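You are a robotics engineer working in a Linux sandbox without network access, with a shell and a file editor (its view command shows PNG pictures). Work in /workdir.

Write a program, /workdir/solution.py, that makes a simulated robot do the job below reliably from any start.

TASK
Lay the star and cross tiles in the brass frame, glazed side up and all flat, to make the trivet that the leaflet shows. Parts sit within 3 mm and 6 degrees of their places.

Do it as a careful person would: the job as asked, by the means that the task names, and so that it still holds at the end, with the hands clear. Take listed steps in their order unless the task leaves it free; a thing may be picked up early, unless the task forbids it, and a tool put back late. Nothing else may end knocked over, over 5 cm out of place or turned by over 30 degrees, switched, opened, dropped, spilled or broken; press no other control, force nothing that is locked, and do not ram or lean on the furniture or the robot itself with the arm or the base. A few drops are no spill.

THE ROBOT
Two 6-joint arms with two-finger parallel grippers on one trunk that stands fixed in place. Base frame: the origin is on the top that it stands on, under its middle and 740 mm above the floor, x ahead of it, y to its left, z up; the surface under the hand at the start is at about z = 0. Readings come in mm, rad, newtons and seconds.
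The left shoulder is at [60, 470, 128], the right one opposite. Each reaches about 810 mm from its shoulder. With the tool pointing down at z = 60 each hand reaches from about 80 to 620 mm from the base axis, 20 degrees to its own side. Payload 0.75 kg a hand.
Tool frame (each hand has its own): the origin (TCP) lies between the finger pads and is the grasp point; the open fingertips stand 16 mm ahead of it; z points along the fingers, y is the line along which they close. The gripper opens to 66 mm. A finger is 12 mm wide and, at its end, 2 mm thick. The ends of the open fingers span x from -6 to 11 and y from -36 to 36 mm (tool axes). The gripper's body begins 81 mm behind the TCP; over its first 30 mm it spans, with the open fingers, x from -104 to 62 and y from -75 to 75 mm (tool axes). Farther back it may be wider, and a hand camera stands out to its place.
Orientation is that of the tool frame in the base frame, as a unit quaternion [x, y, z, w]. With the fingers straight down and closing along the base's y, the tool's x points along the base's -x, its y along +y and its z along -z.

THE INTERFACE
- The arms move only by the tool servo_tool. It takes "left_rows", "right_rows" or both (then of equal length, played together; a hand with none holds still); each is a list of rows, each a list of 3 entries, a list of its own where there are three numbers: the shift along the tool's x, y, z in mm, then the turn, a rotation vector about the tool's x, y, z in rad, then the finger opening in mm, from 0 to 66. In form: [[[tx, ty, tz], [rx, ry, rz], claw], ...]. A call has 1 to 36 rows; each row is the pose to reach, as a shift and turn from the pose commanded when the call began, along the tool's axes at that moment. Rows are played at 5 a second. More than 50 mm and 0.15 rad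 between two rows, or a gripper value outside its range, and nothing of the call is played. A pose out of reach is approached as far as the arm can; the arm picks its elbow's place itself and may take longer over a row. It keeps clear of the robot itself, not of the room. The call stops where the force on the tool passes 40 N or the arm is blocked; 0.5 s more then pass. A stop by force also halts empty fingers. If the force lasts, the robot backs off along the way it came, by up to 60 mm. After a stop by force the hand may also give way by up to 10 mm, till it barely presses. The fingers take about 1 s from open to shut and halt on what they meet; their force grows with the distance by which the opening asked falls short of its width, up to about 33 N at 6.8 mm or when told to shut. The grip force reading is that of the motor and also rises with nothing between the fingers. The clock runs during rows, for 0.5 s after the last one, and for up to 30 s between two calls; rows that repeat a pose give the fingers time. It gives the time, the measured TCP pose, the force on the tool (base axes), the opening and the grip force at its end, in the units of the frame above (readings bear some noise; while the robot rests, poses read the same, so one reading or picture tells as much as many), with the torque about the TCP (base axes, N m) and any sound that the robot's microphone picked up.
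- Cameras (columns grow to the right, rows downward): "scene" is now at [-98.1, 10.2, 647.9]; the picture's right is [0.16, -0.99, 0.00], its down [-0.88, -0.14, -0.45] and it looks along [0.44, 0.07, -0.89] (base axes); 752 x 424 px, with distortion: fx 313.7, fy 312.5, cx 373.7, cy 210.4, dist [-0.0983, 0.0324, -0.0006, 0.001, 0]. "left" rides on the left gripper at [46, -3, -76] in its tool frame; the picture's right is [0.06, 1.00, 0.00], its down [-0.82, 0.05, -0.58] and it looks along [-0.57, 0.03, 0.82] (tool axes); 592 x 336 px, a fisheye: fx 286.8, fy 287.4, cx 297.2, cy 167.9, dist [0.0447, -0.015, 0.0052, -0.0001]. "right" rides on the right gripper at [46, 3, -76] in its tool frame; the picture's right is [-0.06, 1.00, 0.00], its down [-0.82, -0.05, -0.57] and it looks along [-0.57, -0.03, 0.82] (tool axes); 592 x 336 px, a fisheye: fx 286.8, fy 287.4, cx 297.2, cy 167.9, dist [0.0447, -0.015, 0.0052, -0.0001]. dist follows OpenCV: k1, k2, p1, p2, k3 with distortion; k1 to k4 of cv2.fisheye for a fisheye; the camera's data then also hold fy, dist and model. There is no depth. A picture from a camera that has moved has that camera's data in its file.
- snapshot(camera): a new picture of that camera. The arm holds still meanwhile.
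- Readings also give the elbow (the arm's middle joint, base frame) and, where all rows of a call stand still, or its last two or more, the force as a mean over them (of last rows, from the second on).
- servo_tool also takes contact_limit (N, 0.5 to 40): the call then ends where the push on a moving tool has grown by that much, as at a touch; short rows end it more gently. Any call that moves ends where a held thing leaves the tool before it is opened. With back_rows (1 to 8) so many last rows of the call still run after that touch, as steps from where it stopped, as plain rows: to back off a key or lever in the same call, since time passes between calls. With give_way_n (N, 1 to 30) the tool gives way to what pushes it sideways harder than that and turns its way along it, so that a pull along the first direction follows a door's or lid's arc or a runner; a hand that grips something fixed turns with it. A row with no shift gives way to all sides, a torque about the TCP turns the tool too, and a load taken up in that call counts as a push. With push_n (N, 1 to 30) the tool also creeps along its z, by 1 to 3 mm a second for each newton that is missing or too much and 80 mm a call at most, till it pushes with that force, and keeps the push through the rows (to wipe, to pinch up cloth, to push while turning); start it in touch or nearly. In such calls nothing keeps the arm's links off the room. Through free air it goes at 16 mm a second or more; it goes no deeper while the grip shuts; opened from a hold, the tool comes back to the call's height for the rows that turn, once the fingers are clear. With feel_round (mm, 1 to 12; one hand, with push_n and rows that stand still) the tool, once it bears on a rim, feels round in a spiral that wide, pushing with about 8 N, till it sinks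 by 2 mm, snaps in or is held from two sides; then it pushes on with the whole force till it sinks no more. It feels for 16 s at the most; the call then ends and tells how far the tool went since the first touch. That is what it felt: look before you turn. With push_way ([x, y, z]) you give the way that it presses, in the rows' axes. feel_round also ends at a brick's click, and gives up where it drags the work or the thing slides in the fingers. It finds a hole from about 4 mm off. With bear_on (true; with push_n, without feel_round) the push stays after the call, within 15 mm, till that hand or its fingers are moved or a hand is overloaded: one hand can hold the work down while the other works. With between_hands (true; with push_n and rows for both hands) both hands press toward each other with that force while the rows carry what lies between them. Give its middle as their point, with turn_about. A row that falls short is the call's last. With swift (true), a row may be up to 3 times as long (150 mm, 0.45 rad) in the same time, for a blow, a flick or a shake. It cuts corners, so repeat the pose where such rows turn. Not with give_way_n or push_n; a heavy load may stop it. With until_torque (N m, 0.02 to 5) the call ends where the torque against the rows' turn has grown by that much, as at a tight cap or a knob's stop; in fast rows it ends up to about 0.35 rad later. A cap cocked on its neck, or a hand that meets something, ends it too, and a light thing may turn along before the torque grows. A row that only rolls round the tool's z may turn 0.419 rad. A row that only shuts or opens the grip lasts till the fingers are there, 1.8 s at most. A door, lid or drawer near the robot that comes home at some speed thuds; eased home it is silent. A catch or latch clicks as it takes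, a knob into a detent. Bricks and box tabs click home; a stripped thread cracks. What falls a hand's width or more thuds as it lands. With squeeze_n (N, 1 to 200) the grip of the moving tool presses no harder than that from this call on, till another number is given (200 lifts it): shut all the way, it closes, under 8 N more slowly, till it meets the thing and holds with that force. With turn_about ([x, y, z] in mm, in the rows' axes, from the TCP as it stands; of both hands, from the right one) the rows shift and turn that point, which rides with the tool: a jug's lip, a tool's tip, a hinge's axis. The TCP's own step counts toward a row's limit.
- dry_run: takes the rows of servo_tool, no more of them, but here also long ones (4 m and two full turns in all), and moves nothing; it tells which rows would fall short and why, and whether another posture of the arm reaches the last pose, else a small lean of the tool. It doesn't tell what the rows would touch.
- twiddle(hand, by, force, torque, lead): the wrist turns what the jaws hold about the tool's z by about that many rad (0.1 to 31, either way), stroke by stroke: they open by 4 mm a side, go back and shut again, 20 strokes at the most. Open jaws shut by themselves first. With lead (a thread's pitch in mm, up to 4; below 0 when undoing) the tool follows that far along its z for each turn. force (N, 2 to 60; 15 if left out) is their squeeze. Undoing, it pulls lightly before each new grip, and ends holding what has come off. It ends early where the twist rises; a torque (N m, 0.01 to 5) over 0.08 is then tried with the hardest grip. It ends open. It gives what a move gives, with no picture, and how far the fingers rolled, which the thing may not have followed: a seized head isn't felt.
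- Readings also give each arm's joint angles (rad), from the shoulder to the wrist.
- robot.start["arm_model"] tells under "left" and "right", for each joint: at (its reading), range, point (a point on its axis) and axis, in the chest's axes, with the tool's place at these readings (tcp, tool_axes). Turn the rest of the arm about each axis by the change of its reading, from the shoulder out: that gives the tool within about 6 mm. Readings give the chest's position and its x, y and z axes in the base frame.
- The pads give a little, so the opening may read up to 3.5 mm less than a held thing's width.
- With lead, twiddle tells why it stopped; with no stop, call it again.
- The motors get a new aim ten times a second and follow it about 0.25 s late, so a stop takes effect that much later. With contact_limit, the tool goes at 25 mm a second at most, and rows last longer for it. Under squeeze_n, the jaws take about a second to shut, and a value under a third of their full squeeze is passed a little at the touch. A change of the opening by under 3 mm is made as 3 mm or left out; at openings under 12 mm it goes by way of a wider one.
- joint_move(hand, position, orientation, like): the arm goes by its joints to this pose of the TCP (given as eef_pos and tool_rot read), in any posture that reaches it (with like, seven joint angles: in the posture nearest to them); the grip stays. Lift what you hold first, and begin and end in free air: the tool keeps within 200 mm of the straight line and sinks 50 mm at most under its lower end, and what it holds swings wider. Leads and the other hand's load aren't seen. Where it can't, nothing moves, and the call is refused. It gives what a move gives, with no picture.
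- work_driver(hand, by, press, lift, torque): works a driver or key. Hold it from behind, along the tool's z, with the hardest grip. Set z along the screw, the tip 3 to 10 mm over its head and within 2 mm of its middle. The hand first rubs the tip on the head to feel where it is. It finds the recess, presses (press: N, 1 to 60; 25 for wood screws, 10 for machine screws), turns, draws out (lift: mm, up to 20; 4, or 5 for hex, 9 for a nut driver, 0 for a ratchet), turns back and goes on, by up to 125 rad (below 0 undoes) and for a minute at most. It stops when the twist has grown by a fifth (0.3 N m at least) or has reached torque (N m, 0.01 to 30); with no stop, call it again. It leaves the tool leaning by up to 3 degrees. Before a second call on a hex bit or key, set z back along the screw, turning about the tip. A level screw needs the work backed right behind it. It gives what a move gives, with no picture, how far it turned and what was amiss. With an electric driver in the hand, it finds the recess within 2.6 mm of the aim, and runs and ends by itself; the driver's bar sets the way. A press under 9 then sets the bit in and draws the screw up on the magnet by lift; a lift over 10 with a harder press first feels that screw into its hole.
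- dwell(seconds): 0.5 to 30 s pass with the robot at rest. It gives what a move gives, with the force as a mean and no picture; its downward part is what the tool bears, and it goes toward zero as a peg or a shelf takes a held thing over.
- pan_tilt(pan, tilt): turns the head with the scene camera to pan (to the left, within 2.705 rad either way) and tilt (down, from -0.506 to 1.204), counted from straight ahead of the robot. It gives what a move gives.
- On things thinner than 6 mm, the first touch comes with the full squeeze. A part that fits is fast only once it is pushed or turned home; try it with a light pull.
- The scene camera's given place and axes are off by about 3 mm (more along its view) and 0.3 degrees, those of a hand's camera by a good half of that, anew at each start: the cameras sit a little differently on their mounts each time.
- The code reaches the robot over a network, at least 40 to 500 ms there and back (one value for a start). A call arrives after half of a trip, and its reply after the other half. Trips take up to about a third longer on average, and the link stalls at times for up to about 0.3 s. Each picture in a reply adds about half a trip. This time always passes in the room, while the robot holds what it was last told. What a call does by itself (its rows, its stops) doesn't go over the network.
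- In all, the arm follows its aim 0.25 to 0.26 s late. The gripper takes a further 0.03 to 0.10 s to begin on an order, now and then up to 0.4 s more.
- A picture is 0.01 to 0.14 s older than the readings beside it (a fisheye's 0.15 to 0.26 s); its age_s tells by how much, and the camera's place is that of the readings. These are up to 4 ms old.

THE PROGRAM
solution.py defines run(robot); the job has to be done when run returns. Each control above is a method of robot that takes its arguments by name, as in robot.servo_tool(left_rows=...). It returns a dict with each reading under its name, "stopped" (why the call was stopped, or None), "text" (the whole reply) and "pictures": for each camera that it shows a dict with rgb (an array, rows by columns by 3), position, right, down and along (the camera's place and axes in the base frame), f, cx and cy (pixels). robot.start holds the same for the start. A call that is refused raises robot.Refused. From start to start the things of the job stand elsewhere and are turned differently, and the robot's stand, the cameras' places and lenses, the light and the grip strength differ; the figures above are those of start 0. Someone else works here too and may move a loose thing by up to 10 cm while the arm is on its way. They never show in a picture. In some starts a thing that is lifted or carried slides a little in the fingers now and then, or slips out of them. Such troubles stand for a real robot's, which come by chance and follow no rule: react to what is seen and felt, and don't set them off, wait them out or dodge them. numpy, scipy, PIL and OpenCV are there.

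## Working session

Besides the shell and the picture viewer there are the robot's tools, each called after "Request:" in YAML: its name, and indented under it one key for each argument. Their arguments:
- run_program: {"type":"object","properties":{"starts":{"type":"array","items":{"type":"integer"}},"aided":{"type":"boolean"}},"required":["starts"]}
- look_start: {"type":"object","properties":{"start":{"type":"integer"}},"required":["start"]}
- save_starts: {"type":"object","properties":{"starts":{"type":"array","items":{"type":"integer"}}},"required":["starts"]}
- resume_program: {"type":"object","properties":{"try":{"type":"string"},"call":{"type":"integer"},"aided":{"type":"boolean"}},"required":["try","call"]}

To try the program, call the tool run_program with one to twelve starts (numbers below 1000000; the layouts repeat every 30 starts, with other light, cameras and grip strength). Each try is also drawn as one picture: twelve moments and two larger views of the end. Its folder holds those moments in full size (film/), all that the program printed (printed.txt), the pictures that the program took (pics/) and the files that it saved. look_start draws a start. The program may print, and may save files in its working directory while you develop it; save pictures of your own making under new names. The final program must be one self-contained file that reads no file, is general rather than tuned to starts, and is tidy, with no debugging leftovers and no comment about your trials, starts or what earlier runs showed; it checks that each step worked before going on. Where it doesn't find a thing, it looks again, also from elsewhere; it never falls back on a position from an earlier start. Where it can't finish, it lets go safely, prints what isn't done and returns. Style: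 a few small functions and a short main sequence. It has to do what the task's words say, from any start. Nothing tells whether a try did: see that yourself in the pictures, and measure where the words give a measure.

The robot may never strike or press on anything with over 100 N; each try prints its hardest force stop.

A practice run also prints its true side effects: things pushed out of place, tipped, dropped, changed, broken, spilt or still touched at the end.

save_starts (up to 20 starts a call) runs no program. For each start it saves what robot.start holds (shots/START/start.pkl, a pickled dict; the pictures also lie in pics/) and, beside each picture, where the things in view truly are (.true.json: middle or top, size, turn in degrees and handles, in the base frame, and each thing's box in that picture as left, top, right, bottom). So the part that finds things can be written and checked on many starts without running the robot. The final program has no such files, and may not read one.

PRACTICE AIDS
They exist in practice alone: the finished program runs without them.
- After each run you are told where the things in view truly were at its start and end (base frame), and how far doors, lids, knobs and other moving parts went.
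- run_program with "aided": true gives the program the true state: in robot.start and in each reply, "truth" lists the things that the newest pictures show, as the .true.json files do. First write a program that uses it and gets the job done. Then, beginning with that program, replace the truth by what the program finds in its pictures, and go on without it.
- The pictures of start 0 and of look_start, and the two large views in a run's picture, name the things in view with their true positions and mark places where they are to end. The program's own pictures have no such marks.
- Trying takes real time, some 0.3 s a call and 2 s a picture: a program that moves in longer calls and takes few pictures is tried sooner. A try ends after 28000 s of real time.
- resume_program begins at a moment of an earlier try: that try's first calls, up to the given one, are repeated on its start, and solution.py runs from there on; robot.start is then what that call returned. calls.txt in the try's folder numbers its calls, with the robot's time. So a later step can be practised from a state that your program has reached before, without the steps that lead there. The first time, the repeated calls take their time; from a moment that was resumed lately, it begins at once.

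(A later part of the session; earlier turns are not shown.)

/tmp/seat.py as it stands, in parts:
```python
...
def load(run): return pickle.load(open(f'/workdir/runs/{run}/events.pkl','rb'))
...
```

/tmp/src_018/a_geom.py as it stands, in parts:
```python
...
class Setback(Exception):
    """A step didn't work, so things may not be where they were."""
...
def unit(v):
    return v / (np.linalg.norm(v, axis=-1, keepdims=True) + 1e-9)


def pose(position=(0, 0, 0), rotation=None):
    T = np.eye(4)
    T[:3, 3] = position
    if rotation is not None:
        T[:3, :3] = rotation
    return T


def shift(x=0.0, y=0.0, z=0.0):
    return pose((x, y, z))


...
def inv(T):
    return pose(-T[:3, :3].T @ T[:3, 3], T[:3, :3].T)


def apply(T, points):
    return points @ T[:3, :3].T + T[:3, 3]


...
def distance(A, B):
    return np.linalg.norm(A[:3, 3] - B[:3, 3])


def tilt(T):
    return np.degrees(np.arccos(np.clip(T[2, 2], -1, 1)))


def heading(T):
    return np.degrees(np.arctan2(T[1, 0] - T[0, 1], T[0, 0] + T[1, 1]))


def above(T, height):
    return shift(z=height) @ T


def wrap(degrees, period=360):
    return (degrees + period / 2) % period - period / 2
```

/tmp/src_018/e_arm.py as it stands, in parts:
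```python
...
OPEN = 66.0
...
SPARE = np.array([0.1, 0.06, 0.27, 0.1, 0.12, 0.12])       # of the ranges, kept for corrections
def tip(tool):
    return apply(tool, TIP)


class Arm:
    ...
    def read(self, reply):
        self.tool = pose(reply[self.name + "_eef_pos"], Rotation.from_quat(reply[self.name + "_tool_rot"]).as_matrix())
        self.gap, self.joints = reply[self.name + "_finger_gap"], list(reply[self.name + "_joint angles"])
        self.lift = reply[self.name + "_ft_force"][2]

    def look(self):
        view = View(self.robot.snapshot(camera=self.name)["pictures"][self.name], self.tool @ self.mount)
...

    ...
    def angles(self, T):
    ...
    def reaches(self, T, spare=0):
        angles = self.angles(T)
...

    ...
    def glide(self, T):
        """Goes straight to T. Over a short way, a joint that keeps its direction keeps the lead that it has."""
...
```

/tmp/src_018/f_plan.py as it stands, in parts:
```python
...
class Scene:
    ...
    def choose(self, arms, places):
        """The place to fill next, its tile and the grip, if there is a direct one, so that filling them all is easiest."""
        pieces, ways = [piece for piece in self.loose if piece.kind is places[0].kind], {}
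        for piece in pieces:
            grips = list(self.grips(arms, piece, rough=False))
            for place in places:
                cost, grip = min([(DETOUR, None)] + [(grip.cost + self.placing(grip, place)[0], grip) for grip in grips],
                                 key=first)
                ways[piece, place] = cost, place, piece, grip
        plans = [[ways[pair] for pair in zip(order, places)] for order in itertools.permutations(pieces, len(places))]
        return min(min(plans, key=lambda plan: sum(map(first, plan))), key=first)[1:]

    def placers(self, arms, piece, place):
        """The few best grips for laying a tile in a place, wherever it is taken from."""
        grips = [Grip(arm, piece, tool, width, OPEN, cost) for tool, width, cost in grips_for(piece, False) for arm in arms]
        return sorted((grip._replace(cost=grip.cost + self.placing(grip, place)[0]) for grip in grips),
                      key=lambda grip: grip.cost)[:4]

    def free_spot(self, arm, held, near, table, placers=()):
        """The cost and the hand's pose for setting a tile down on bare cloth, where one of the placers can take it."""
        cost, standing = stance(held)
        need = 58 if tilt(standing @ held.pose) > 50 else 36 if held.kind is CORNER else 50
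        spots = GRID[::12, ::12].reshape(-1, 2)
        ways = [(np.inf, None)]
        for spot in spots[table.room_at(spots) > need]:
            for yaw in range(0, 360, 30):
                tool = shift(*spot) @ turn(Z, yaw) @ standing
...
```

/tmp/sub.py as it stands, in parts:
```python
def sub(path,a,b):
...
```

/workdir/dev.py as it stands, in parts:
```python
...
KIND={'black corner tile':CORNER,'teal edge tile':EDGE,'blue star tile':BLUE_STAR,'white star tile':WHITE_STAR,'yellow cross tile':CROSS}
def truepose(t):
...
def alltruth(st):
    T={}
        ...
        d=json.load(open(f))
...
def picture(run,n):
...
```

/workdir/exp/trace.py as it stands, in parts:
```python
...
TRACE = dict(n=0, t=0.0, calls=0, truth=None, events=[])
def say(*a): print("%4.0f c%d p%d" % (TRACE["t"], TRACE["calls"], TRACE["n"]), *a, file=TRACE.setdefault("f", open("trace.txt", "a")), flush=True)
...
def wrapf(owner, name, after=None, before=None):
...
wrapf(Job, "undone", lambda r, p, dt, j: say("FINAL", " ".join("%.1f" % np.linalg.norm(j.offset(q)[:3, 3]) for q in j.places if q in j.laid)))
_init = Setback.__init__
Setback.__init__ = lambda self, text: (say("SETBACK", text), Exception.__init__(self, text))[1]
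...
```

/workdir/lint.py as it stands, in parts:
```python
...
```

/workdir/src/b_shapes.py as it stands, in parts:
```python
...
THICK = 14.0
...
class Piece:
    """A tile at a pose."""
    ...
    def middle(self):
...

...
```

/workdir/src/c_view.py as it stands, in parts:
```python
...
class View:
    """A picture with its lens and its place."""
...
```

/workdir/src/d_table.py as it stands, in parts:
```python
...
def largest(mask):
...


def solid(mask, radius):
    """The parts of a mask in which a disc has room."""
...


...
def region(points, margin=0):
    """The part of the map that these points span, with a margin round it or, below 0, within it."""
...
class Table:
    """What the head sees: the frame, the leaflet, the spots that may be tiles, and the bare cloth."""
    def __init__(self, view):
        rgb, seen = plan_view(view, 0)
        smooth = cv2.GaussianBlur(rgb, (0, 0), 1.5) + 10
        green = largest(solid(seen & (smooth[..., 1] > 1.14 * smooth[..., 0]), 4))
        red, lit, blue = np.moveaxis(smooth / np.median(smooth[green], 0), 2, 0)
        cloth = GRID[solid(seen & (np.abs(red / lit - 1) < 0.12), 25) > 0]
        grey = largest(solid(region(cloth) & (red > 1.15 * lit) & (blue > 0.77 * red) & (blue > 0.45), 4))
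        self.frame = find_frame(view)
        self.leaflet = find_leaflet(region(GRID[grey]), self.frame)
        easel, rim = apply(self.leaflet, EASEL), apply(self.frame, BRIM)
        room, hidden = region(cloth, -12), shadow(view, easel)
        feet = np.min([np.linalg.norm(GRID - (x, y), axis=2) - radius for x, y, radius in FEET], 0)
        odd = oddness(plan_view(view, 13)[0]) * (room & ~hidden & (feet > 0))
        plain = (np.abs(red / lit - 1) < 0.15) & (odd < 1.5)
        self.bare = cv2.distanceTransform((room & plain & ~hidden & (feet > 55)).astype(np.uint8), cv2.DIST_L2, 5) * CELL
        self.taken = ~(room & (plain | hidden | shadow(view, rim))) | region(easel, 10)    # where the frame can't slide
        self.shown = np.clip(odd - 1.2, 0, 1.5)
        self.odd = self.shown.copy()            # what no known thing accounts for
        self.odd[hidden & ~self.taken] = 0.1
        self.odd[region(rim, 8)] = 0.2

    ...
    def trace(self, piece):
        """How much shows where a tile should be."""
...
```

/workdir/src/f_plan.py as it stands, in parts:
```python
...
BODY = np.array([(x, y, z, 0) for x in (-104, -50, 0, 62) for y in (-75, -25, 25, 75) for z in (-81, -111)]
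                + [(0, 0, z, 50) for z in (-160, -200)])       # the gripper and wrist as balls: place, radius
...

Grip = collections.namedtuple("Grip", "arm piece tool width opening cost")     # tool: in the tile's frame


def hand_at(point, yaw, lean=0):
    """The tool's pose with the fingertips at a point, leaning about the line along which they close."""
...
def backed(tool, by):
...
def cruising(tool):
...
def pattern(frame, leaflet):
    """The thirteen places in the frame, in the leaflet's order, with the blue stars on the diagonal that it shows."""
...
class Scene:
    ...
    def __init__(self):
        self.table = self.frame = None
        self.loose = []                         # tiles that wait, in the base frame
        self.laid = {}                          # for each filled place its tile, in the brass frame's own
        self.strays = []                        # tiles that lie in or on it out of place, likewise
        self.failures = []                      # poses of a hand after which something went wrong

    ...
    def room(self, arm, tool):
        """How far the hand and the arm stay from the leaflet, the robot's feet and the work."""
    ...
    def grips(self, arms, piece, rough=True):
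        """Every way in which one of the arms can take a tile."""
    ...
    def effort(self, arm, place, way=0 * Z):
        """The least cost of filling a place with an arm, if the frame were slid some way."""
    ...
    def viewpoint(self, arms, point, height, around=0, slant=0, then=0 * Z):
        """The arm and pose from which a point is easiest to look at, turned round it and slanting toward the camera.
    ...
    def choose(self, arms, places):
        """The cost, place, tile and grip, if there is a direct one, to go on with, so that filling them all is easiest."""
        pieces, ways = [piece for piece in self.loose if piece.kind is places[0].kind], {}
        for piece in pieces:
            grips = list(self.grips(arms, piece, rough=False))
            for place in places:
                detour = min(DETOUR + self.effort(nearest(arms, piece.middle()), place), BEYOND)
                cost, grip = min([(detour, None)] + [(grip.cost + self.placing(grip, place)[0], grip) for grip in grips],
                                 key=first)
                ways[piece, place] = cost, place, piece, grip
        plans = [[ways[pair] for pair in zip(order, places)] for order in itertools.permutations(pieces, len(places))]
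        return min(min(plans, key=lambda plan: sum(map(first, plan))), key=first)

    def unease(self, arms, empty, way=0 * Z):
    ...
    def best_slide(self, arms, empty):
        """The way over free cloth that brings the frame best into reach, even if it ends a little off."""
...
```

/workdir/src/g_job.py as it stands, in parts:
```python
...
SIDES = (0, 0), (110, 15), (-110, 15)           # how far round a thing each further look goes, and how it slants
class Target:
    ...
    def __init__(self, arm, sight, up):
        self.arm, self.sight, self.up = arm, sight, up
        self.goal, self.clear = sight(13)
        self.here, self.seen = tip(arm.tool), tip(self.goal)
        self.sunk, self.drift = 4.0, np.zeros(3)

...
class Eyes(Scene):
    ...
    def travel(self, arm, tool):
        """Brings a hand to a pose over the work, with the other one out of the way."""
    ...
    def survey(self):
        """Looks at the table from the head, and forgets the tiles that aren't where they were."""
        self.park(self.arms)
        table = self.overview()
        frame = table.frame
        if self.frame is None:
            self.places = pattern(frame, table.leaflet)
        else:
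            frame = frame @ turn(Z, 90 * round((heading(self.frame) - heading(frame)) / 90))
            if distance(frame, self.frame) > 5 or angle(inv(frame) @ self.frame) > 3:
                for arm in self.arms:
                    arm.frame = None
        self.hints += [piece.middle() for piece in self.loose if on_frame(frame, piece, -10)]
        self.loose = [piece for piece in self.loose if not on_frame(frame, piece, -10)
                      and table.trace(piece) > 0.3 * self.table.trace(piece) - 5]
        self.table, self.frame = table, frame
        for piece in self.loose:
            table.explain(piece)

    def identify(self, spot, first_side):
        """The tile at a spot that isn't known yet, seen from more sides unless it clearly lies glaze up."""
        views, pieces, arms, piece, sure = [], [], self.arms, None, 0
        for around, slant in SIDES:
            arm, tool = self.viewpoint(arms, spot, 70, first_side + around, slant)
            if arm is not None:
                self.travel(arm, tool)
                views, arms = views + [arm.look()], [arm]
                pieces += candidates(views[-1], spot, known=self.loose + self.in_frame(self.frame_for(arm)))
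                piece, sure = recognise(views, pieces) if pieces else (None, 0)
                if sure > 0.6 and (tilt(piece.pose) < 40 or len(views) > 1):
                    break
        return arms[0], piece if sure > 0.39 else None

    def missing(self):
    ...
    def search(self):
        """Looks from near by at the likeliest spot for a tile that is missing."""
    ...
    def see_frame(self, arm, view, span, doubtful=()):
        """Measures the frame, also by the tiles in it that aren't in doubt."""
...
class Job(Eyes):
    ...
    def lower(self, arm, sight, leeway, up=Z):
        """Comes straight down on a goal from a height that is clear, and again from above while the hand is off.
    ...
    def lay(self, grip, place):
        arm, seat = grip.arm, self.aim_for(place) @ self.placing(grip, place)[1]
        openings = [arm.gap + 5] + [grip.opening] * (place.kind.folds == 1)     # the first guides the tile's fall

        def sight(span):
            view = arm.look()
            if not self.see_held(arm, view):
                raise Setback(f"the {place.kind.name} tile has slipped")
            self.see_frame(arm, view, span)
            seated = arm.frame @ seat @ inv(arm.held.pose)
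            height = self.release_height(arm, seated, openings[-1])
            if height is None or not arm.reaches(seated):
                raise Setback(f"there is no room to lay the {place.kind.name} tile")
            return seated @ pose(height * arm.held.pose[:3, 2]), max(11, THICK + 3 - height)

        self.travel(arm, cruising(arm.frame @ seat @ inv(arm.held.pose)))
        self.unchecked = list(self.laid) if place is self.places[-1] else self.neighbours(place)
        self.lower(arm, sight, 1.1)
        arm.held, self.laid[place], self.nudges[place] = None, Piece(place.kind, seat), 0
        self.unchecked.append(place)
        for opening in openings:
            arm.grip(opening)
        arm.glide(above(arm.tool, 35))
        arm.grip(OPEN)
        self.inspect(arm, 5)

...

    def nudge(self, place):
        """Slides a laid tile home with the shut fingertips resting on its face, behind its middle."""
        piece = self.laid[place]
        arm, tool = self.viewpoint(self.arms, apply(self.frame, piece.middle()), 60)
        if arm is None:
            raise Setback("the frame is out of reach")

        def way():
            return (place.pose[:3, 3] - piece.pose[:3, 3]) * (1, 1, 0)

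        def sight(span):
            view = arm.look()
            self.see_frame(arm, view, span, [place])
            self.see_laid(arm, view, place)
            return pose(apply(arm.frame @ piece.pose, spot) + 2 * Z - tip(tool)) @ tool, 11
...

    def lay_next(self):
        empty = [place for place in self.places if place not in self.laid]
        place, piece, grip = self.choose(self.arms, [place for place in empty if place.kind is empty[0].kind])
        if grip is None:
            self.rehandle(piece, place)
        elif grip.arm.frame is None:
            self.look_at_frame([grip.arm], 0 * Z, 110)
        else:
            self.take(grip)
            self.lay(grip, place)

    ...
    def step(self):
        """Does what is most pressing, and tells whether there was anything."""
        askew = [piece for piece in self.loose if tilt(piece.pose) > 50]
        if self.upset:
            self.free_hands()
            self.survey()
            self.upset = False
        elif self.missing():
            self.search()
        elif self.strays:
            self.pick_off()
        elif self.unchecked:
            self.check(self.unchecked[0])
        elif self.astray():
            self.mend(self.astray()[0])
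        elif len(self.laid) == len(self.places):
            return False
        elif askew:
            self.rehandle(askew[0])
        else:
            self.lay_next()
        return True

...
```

View /workdir/v/rev.png

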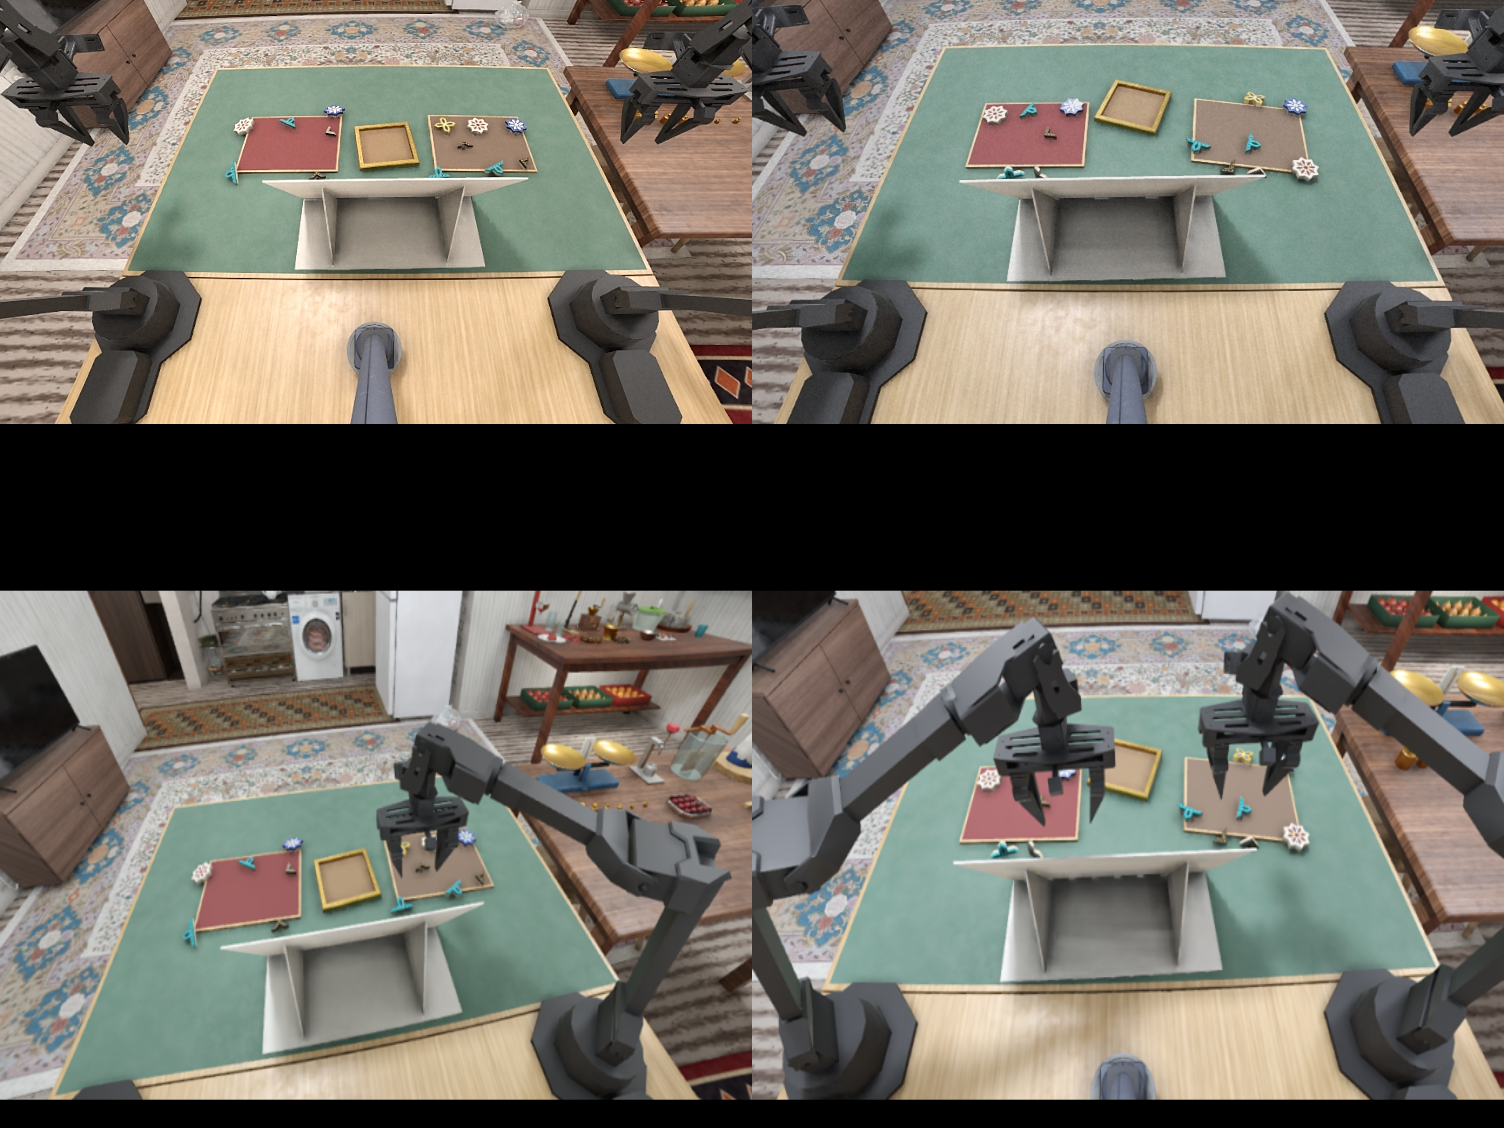

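```bash
cd /workdir && export OMP_NUM_THREADS=1 OPENBLAS_NUM_THREADS=1 && cat exp/sub.py && cat > /tmp/r5.py <<'E'
exec(open('/workdir/dev.py').read())
class R: pass
np.set_printoptions(precision=2)
for st in (12,27):
    r=R(); r.start=pickle.load(open(f'shots/{st}/start.pkl','rb'))
    j=Job(r); j.table=Table(View(picture(f'018_start{st}',1))); j.frame=j.table.frame
    L=j.table.leaflet; print(st,L[:3,3],heading(L),j.frame[:3,3])
    for a in j.arms:
        side=np.sign(apply(inv(L),a.shoulder)[1])
        for y in (120,170):
          for lean in (-8,-15,-22):
            tool=L@hand_at((0,y*side,45),180,lean)
            end=L@hand_at((65,y*side,45),180,lean)
            t2=L@hand_at((25,y*side,45),180,lean)
            u,v,z=apply(inv(L)@t2,BODY[:,:3]).T
            print(a.name,y,lean,a.reaches(tool,SPARE),a.reaches(end,SPARE),a.reaches(cruising(tool),SPARE),'%.0f %.0f'%(j.room(a,tool),j.room(a,cruising(tool))),'body at touch %.0f'%(0.49*z-0.87*u-5-BODY[:,3]).min(),a.angles(tool))
E
python3 /tmp/r5.py
```

```text
def sub(path,a,b):
    path='/workdir/src/'+path; s=open(path).read(); assert s.count(a)==1,(path,a,s.count(a)); open(path,'w').write(s.replace(a,b))
def between(path,a,b,new):
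    path='/workdir/src/'+path; s=open(path).read(); i=s.index(a); j=s.index(b,i) if b else len(s); open(path,'w').write(s[:i]+new+s[j:])
12 [361.14 -35.06   0.  ] -179.1319485502545 [530. -30.   9.]
left 120 -8 True True True 0 13 body at touch -24 [-0.96  0.48  1.45  0.13  1.13 -1.02]
left 120 -15 True True True 0 0 body at touch -37 [-1.    0.44  1.54  0.26  1.04 -1.13]
left 120 -22 True True True -7 0 body at touch -50 [-1.05  0.42  1.61  0.41  0.96 -1.28]
left 170 -8 True True True 0 13 body at touch -24 [-0.89  0.36  1.66  0.13  1.04 -0.96]
left 170 -15 True True True 0 0 body at touch -37 [-0.94  0.32  1.74  0.26  0.95 -1.09]
left 170 -22 True True True -7 0 body at touch -50 [-0.99  0.29  1.81  0.43  0.87 -1.25]
right 120 -8 True True True 0 13 body at touch -24 [ 0.85  0.32  1.72 -0.12  1.01  0.89]
right 120 -15 True True True 0 0 body at touch -37 [ 0.9   0.28  1.8  -0.26  0.91  1.02]
right 120 -22 True True True -7 0 body at touch -50 [ 0.95  0.25  1.88 -0.42  0.83  1.19]
right 170 -8 True True True 0 13 body at touch -24 [ 0.76  0.22  1.88 -0.12  0.95  0.81]
right 170 -15 True True True 0 0 body at touch -37 [ 0.81  0.17  1.96 -0.25  0.84  0.95]
right 170 -22 True True True -7 0 body at touch -50 [ 0.86  0.14  2.04 -0.42  0.75  1.13]
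27 [355.49  24.81   0.  ] -177.91743472026914 [634. -18.   9.]
left 120 -8 True True True 0 13 body at touch -24 [-0.89  0.32  1.71  0.13  1.03 -0.99]
left 120 -15 True True True 0 0 body at touch -37 [-0.94  0.29  1.79  0.27  0.94 -1.12]
left 120 -22 True True True -7 0 body at touch -50 [-0.99  0.26  1.86  0.43  0.87 -1.29]
left 170 -8 True True True 0 13 body at touch -24 [-0.81  0.21  1.88  0.13  0.96 -0.92]
left 170 -15 True True True 0 0 body at touch -37 [-0.86  0.17  1.96  0.27  0.87 -1.06]
left 170 -22 True True True -7 0 body at touch -50 [-0.92  0.14  2.03  0.45  0.79 -1.24]
right 120 -8 True True True 0 13 body at touch -24 [ 0.94  0.45  1.5  -0.12  1.1   0.95]
right 120 -15 True True True 0 0 body at touch -37 [ 0.99  0.41  1.59 -0.25  1.    1.07]
right 120 -22 True True True -7 0 body at touch -50 [ 1.03  0.38  1.67 -0.41  0.92  1.22]
right 170 -8 True True True 0 13 body at touch -24 [ 0.87  0.34  1.69 -0.12  1.02  0.89]
right 170 -15 True True True 0 0 body at touch -37 [ 0.91  0.29  1.77 -0.25  0.92  1.02]
right 170 -22 True True True -7 0 body at touch -50 [ 0.96  0.26  1.85 -0.42  0.83  1.18]
```

```bash
cd /workdir && export OMP_NUM_THREADS=1 OPENBLAS_NUM_THREADS=1 && sed -i 's/(-8,-15,-22)/(10,18,26)/; s/for y in (120,170)/for y in (150,175)/' /tmp/r5.py && python3 /tmp/r5.py
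```

```text
12 [361.14 -35.06   0.  ] -179.1319485502545 [530. -30.   9.]
left 150 10 True True True 21 36 body at touch 12 [-0.81  0.55  1.35 -0.13  1.36 -0.79]
left 150 18 True True True 20 35 body at touch 27 [-0.76  0.62  1.24 -0.22  1.51 -0.74]
left 150 26 True True True 20 35 body at touch 42 [-0.73  0.71  1.12 -0.3   1.65 -0.71]
left 175 10 True True True 21 36 body at touch 12 [-0.77  0.49  1.45 -0.13  1.33 -0.75]
left 175 18 True True True 20 35 body at touch 27 [-0.73  0.56  1.35 -0.21  1.47 -0.7 ]
left 175 26 True True True 20 35 body at touch 42 [-0.69  0.65  1.24 -0.29  1.61 -0.67]
right 150 10 True True True 21 36 body at touch 12 [0.69 0.41 1.59 0.11 1.29 0.64]
right 150 18 True True True 20 35 body at touch 27 [0.65 0.49 1.48 0.19 1.43 0.59]
right 150 26 True True True 20 35 body at touch 42 [0.62 0.58 1.37 0.25 1.58 0.56]
right 175 10 True True True 21 36 body at touch 12 [0.65 0.36 1.66 0.11 1.26 0.59]
right 175 18 True True True 20 35 body at touch 27 [0.61 0.44 1.55 0.18 1.41 0.54]
right 175 26 True True True 20 35 body at touch 42 [0.58 0.53 1.45 0.24 1.56 0.51]
27 [355.49  24.81   0.  ] -177.91743472026914 [634. -18.   9.]
left 150 10 True True True 21 36 body at touch 12 [-0.73  0.39  1.61 -0.13  1.27 -0.72]
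left 150 18 True True True 20 35 body at touch 27 [-0.68  0.47  1.51 -0.21  1.4  -0.66]
left 150 26 True True True 20 35 body at touch 42 [-0.65  0.55  1.41 -0.28  1.54 -0.62]
left 175 10 True True True 21 36 body at touch 12 [-0.68  0.34  1.69 -0.12  1.24 -0.67]
left 175 18 True True True 20 35 body at touch 27 [-0.64  0.42  1.59 -0.2   1.38 -0.61]
left 175 26 True True True 20 35 body at touch 42 [-0.6   0.5   1.5  -0.27  1.52 -0.58]
right 150 10 True True True 21 36 body at touch 12 [0.79 0.53 1.38 0.12 1.36 0.72]
right 150 18 True True True 20 35 body at touch 27 [0.75 0.61 1.26 0.2  1.51 0.68]
right 150 26 True True True 20 35 body at touch 42 [0.72 0.71 1.13 0.28 1.66 0.66]
right 175 10 True True True 21 36 body at touch 12 [0.75 0.48 1.47 0.12 1.33 0.68]
right 175 18 True True True 20 35 body at touch 27 [0.71 0.56 1.36 0.2  1.48 0.63]
right 175 26 True True True 20 35 body at touch 42 [0.68 0.65 1.24 0.27 1.62 0.61]
```

```bash
cd /workdir && export OMP_NUM_THREADS=1 OPENBLAS_NUM_THREADS=1 && cat > /tmp/e1.py <<'E'
exec(open('/workdir/exp/sub.py').read())
G='g_job.py'
sub(G,'''        self.travel(arm, cruising(arm.frame @ seat @ inv(arm.held.pose)))''','''        self.travel(arm, cruising(backed(arm.frame @ seat @ inv(arm.held.pose), 25)))''')
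sub(G,'''    def nudge(self, place):
        """Slides a laid tile home with the shut fingertips resting on its face, behind its middle."""
        piece = self.laid[place]
        arm, tool = self.viewpoint(self.arms, apply(self.frame, piece.middle()), 60)
        if arm is None:
            raise Setback("the frame is out of reach")
''','''    def point_at(self, point, then=0 * Z):
        """Points a hand at a point in the frame; gives its arm, and its pose with the fingertips there."""
        arm, tool = self.viewpoint(self.arms, apply(self.frame, point), 0, then=then)
        if arm is None:
            raise Setback("the frame is out of reach")
        self.travel(arm, backed(tool, 60))
        return arm, tool

    def nudge(self, place):
        """Slides a laid tile home with the shut fingertips resting on its face, behind its middle."""
        piece = self.laid[place]
        arm, tool = self.point_at(piece.middle())
''')
sub(G,'''        self.travel(arm, tool)
        sight(13)
''','''        sight(13)
''')
sub(G,'''    def lay_next(self):
        empty = [place for place in self.places if place not in self.laid]
        place, piece, grip = self.choose(self.arms, [place for place in empty if place.kind is empty[0].kind])
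''','''    def push_easel(self):
        """Pushes the easel a little way back with a finger at each end, at last by what the head sees missing."""
        easel, strokes = self.table.leaflet, self.easel_lag() / 2 - 5
        for _ in range(2):
            for arm, end, stroke in zip(self.arms, ENDS, strokes):
                clear, pushed = (easel @ hand_at(end + far * X, 180, 18) for far in (-25, stroke))
                self.travel(arm, cruising(clear))
                arm.grip(0)
                for tool in (clear, pushed, clear):
                    arm.glide(tool)
                arm.grip(OPEN)
            self.survey()
            strokes += self.easel_lag()

    def draw_frame(self, way):
        """Draws the frame up to 70 mm along a way, with the shut fingertips behind the middle of its leading wall."""
        side = max((X, Y, -X, -Y), key=lambda side: way @ self.frame[:3, :3] @ side)
        stroke = way * min(1, 70 / np.linalg.norm(way)) + self.frame[:3, :3] @ side * 12
        arm, tool = self.point_at(48 * side, stroke)

        def sight(span):
            self.see_frame(arm, arm.look(), span)
            return pose(apply(arm.frame, 48 * side + 3 * Z) - tip(tool)) @ tool, THICK

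        arm.grip(0)
        self.lower(arm, sight, 3)
        arm.glide(pose(stroke) @ arm.tool)
        arm.glide(pose(-12 * unit(stroke)) @ arm.tool)
        self.upset = True

    def lay_next(self):
        empty = [place for place in self.places if place not in self.laid]
        way = self.best_slide(self.arms, empty) if self.cramped(self.arms, empty) else 0 * Z
        if np.linalg.norm(way) > 12:
            return self.draw_frame(way)
        self.settled = self.frame
        place, piece, grip = self.choose(self.arms, [place for place in empty if place.kind is empty[0].kind])
''')
sub(G,'''        elif self.missing():
''','''        elif self.behind_easel() and self.easel_lag().max() > 20:
            self.push_easel()
        elif self.missing():
''')
sub(G,'''            self.places = pattern(frame, table.leaflet)
''','''            self.places, self.easel = pattern(frame, table.leaflet), table.leaflet
''')
F='f_plan.py'
sub(F,'''        self.table = self.frame = None
''','''        self.table = self.frame = None
        self.easel = self.settled = None        # the easel's pose at first, and the frame's when it was found in reach
''')
sub(F,'''        """The cost, place, tile and grip, if there is a direct one, to go on with, so that filling them all is easiest."""''',
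'''        """The place, tile and grip, if there is a direct one, to go on with, so that filling them all is easiest."""''')
sub(F,'''key=lambda plan: sum(map(first, plan))), key=first)
''','''key=lambda plan: sum(map(first, plan))), key=first)[1:]

    def behind_easel(self):
        """Whether the easel stands between the robot and the frame."""
        return self.table.leaflet[0, 0] < 0

    def easel_lag(self):
        """How much farther back each end of the easel may go while it still counts as in its place."""
        return 40 - (apply(inv(self.easel) @ self.table.leaflet, ENDS) - ENDS)[:, 0]

    def cramped(self, arms, empty):
        """Whether the frame may have to be moved, while a finger can still get behind its walls."""
        if empty[0].kind is not CORNER or self.settled is not None and distance(self.settled, self.frame) < 10:
            return False
        return self.behind_easel() or any(all(self.effort(arm, place) == np.inf for arm in arms) for place in empty)
''')
sub(F,'''
Grip = collections''','''ENDS = np.array([(25, -170, 45), (25, 170, 45)])        # where the left and right hand push the easel from behind it

Grip = collections''')
sub('d_table.py','''        grey = largest(solid(region(cloth) & (red''','''        grey = largest(solid(region(np.r_[cloth, cloth - (60, 0)]) & (red''')
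E
python3 /tmp/e1.py; cat /tmp/r3.py; grep -n "HEAD\|heads" /tmp/*.py | head
```

```text
exec(open('/workdir/dev.py').read())
ims=[]
for name,p in pickle.load(open('/tmp/heads.pkl','rb'))[:18]:
    v=View(p); t=Table(v); im=plan_view(v,0)[0][:,:,::-1].clip(0,255).astype(np.uint8).copy()
    print(name,t.leaflet[:2,3],'%.1f'%heading(t.leaflet),t.frame[:2,3])
    im[...,2]=np.maximum(im[...,2],(t.odd>0.05)*160+60*t.odd).clip(0,255)
    for m,c in ((t.taken,(255,0,0)),(t.bare>36,(0,255,255))):
        cv2.drawContours(im,cv2.findContours(m.astype(np.uint8),cv2.RETR_LIST,cv2.CHAIN_APPROX_NONE)[0],-1,c,1)
    ims.append(label(im[::-1,::-1].copy(),name))
grid([ims[k] for k in (0,1,3,9,12,14)],2,'v/a.png')
/tmp/r2.py:7:pickle.dump(pics,open('/tmp/heads.pkl','wb'))
/tmp/r3.py:3:for name,p in pickle.load(open('/tmp/heads.pkl','rb'))[:18]:
```

```bash
cd /workdir && export OMP_NUM_THREADS=1 OPENBLAS_NUM_THREADS=1 && cat > /tmp/r6.py <<'E'
exec(open('/workdir/dev.py').read())
oddness=lambda rgb: np.zeros(rgb.shape[:2],np.float32)
H=pickle.load(open('/tmp/heads.pkl','rb')); print(len(H))
for name,p in H:
    t=Table(View(p)); st=int(re.findall(r'\d+',name)[-1]) if 'start' not in name else int(re.search(r'start(\d+)',name)[1])
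    tr=[x for x in alltruth(st) if 'leaflet' in x['name']]
    c=apply(t.leaflet,np.array([88,0,0.]))
    print(name,(c[:2]-tr[0]['centre'][:2]).round() if tr else None,round(wrap(heading(t.leaflet)-tr[0]['yaw']-90,180)) if tr else None,end='; ')
E
python3 /tmp/r6.py | cut -c1-3000
```

```text
52
12 [ 3. -1.] 0; 27 [-1.  2.] 1; 42 [-5. -0.] 0; 72 [ 3. -3.] -1; 102 [ 4. -1.] 0; 132 [9. 2.] 0; 162 [ 1. -0.] 0; 57 [-0.  3.] 1; 87 [-3.  5.] 1; 117 [0. 0.] 1; 147 [ 3. -4.] 1; 177 [ 6. -3.] 1; 012_start1 None None; 012_start22 [-3. -6.] 0; 012_start23 None None; 012_start26 None None; 012_start3 [-1.  6.] 0; 012_start4 None None; 014_start11 None None; 014_start13 None None; 014_start15 [ 1. -5.] 0; 014_start19 [2. 6.] 0; 014_start2 [-11.   6.] 1; 014_start22 [-3. -6.] 0; 014_start26 None None; 014_start29 None None; 014_start4 None None; 014_start6 [-3.  7.] 0; 014_start7 None None; 014_start8 None None; 018_start11 None None; 018_start13 None None; 018_start19 [2. 6.] 0; 018_start22 [-3. -6.] 0; 018_start26 None None; 018_start29 None None; 018_start49 [-0.  2.] -1; 018_start5 [-5.  1.] 0; 018_start6 [-3.  7.] 0; 018_start7 None None; 021_start10 None None; 021_start14 None None; 021_start16 [-4. -1.] 0; 021_start17 None None; 021_start18 None None; 021_start20 [-7.  4.] 1; 021_start21 [-7. -5.] 1; 021_start24 None None; 021_start25 [-2.  6.] 1; 021_start28 None None; 021_start38 None None; 021_start9 None None; 
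```

```bash
cd /workdir && export OMP_NUM_THREADS=1 OPENBLAS_NUM_THREADS=1 && cat > /tmp/r7.py <<'E'
exec(open('/workdir/dev.py').read())
class R: pass
np.set_printoptions(precision=0)
for st in (12,27):
    r=R(); r.start=pickle.load(open(f'shots/{st}/start.pkl','rb'))
    j=Job(r); j.table=Table(View(picture(f'018_start{st}',1))); j.frame=j.table.frame; j.places=pattern(j.frame,j.table.leaflet)
    j.loose=[Piece(KIND[x['name']],truepose(x)) for x in alltruth(st) if x['name'] in KIND]
    j.table.leaflet=j.table.leaflet@shift(40)
    t=time.time(); way=j.best_slide(j.arms,j.places); print(st,way,time.time()-t)
    print(*[' '.join('%2d'%c if c<99 else ' -' for c in [j.effort(a,p,way) for p in j.places])+' |' for a in j.arms])
    while np.linalg.norm(way)>12:
        side = max((X, Y, -X, -Y), key=lambda side: way @ j.frame[:3, :3] @ side)
        step=way * min(1, 70 / np.linalg.norm(way)); stroke = step + j.frame[:3, :3] @ side * 12
        arm, tool = j.viewpoint(j.arms, apply(j.frame, 48*side), 0, then=stroke)
        print('  ',stroke,arm and (arm.name,tip(tool),180-tilt(tool),j.room(arm,tool),j.room(arm,backed(tool,60)),j.room(arm,above(tool,28)),j.room(arm,cruising(backed(pose(stroke)@tool,15)))))
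        j.frame=pose(step)@j.frame; way=way-step
    print([(p.kind.name[:4],len(list(j.grips(j.arms,p,False))),len(list(j.grips(j.arms,p))),sum(j.viewpoint(j.arms,p.middle(),70,*s)[0] is not None for s in SIDES)) for p in j.loose])
E
python3 /tmp/r7.py
```

```text
12 [-60.  15.   0.] 24.22183394432068
 6  1  7  -  3  6 12 15  3 30 18  9 17 |  -  7  1  4 11  6  2  - 14  9  3 30 11 |
   [-72.  14.   0.] ('right', array([478., -40.,   8.]), np.float64(11.999999999999972), np.float64(27.951780539484716), np.float64(36.08386427358677), np.float64(29.826496182207137), np.float64(35.238551141163285))
[('corn', 28, 266, 3), ('edge', 26, 26, 3), ('blue', 40, 47, 3), ('corn', 21, 181, 3), ('edge', 5, 5, 3), ('whit', 28, 34, 3), ('corn', 28, 219, 3), ('edge', 30, 30, 3), ('blue', 0, 2, 3), ('corn', 4, 42, 3), ('edge', 36, 38, 3), ('whit', 36, 43, 3), ('cros', 9, 13, 3)]Traceback (most recent call last):
  File "/tmp/r7.py", line 6, in <module>
    j=Job(r); j.table=Table(View(picture(f'018_start{st}',1))); j.frame=j.table.frame; j.places=pattern(j.frame,j.table.leaflet)
  File "/workdir/src/g_job.py", line 210, in __init__
    super().__init__(robot)
    ~~~~~~~~~~~~~~~~^^^^^^^
  File "/workdir/src/g_job.py", line 39, in __init__
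    self.robot, self.arms = robot, [Arm(robot, "left"), Arm(robot, "right")]
                                    ~~~^^^^^^^^^^^^^^^
  File "/workdir/src/e_arm.py", line 29, in __init__
    fingers = fit(view, Fingers(self.gap), np.eye(4), (16, 12, 8, 5, 3, 2, 2),
                        ~~~~~~~^^^^^^^^^^
  File "/workdir/src/b_shapes.py", line 202, in __init__
    edges.append(stroke(a, b, inward, (-Z, -Z), (-1, -1, -1), step=step))
                 ~~~~~~^^^^^^^^^^^^^^^^^^^^^^^^^^^^^^^^^^^^^^^^^^^^^^^^^
TypeError: 'numpy.ndarray' object is not callable
```

```bash
cd /workdir && export OMP_NUM_THREADS=1 OPENBLAS_NUM_THREADS=1 && cat > /tmp/e2.py <<'E'
exec(open('/workdir/exp/sub.py').read())
G='g_job.py'
sub(G,'easel, strokes = self','easel, pushes = self')
sub(G,'for arm, end, stroke in zip(self.arms, ENDS, strokes):','for arm, end, push in zip(self.arms, ENDS, pushes):')
sub(G,'for far in (-25, stroke))','for far in (-25, push))')
sub(G,'strokes += ','pushes += ')
sub(G,'        stroke = way *','        pull = way *')
sub(G,'48 * side, stroke)','48 * side, pull)')
sub(G,'pose(stroke) @','pose(pull) @')
sub(G,'unit(stroke)','unit(pull)')
E
python3 /tmp/e2.py; sed -i 's/stroke/pull/g' /tmp/r7.py; sed -i 's/for st in (12,27)/for st in (27,)/' /tmp/r7.py; python3 /tmp/r7.py
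python3 - <<'E'
s=open('/workdir/exp/trace.py').read()
s=s.replace('_init = Setback','''def others(): return [(t["name"][:5], [round(v) for v in t["centre"][:2]], round(t["yaw"])) for t in TRACE["truth"] or [] if any(w in t["name"] for w in ("frame", "leaflet", "board"))]
wrapf(Eyes, "survey", lambda r, p, dt, j: j.behind_easel() and say("  TRUE", others(), "lag", j.easel_lag()))
wrapf(Job, "push_easel", None, lambda j: say("EASEL"))
wrapf(Job, "draw_frame", None, lambda j, way: say("DRAW", way))
_init = Setback''')
open('/workdir/exp/trace.py','w').write(s)
open('/workdir/exp/short.py','w').write('\nCAP = 650\n')
E
python3 build.py exp/trace.py exp/short.py; python3 lint.py | tail -5
```

```text
27 [-160.   15.    0.] 26.74453330039978
 6  1  5  -  6  4  - 13  3 32 10 17  9 |  -  8  1  3 11  7  2 10 18  8  3 30  9 |
   [-81.  10.   0.] ('right', array([585.,  -6.,   5.]), np.float64(36.0), np.float64(49.503721156276136), np.float64(76.044740818773), np.float64(73.74462973600808), np.float64(71.49729613181613))
   [-81.  10.   0.] ('left', array([515.,   8.,   7.]), np.float64(24.0), np.float64(48.501225854679205), np.float64(63.387492540564295), np.float64(50.95239992444223), np.float64(60.26649541027079))
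   [-32.   6.   0.] ('left', array([445.,  15.,   8.]), np.float64(11.999999999999972), np.float64(36.343151546147155), np.float64(46.59686277688843), np.float64(38.774350084915895), np.float64(45.87935301859177))
[('corn', 35, 245, 3), ('edge', 34, 36, 3), ('blue', 27, 36, 3), ('corn', 20, 141, 3), ('edge', 35, 37, 3), ('whit', 67, 81, 3), ('corn', 32, 226, 3), ('edge', 24, 26, 3), ('blue', 5, 9, 3), ('corn', 22, 215, 3), ('edge', 3, 3, 3), ('whit', 34, 41, 3), ('cros', 7, 11, 3)]
1724 lines
undefined set()
attrs set()
unused ['__getattr__']
long [641, 748, 1651, 1678, 1679, 1681, 1682, 1684, 1688, 1689, 1694, 1695, 1696, 1698, 1705, 1706, 1707]
```

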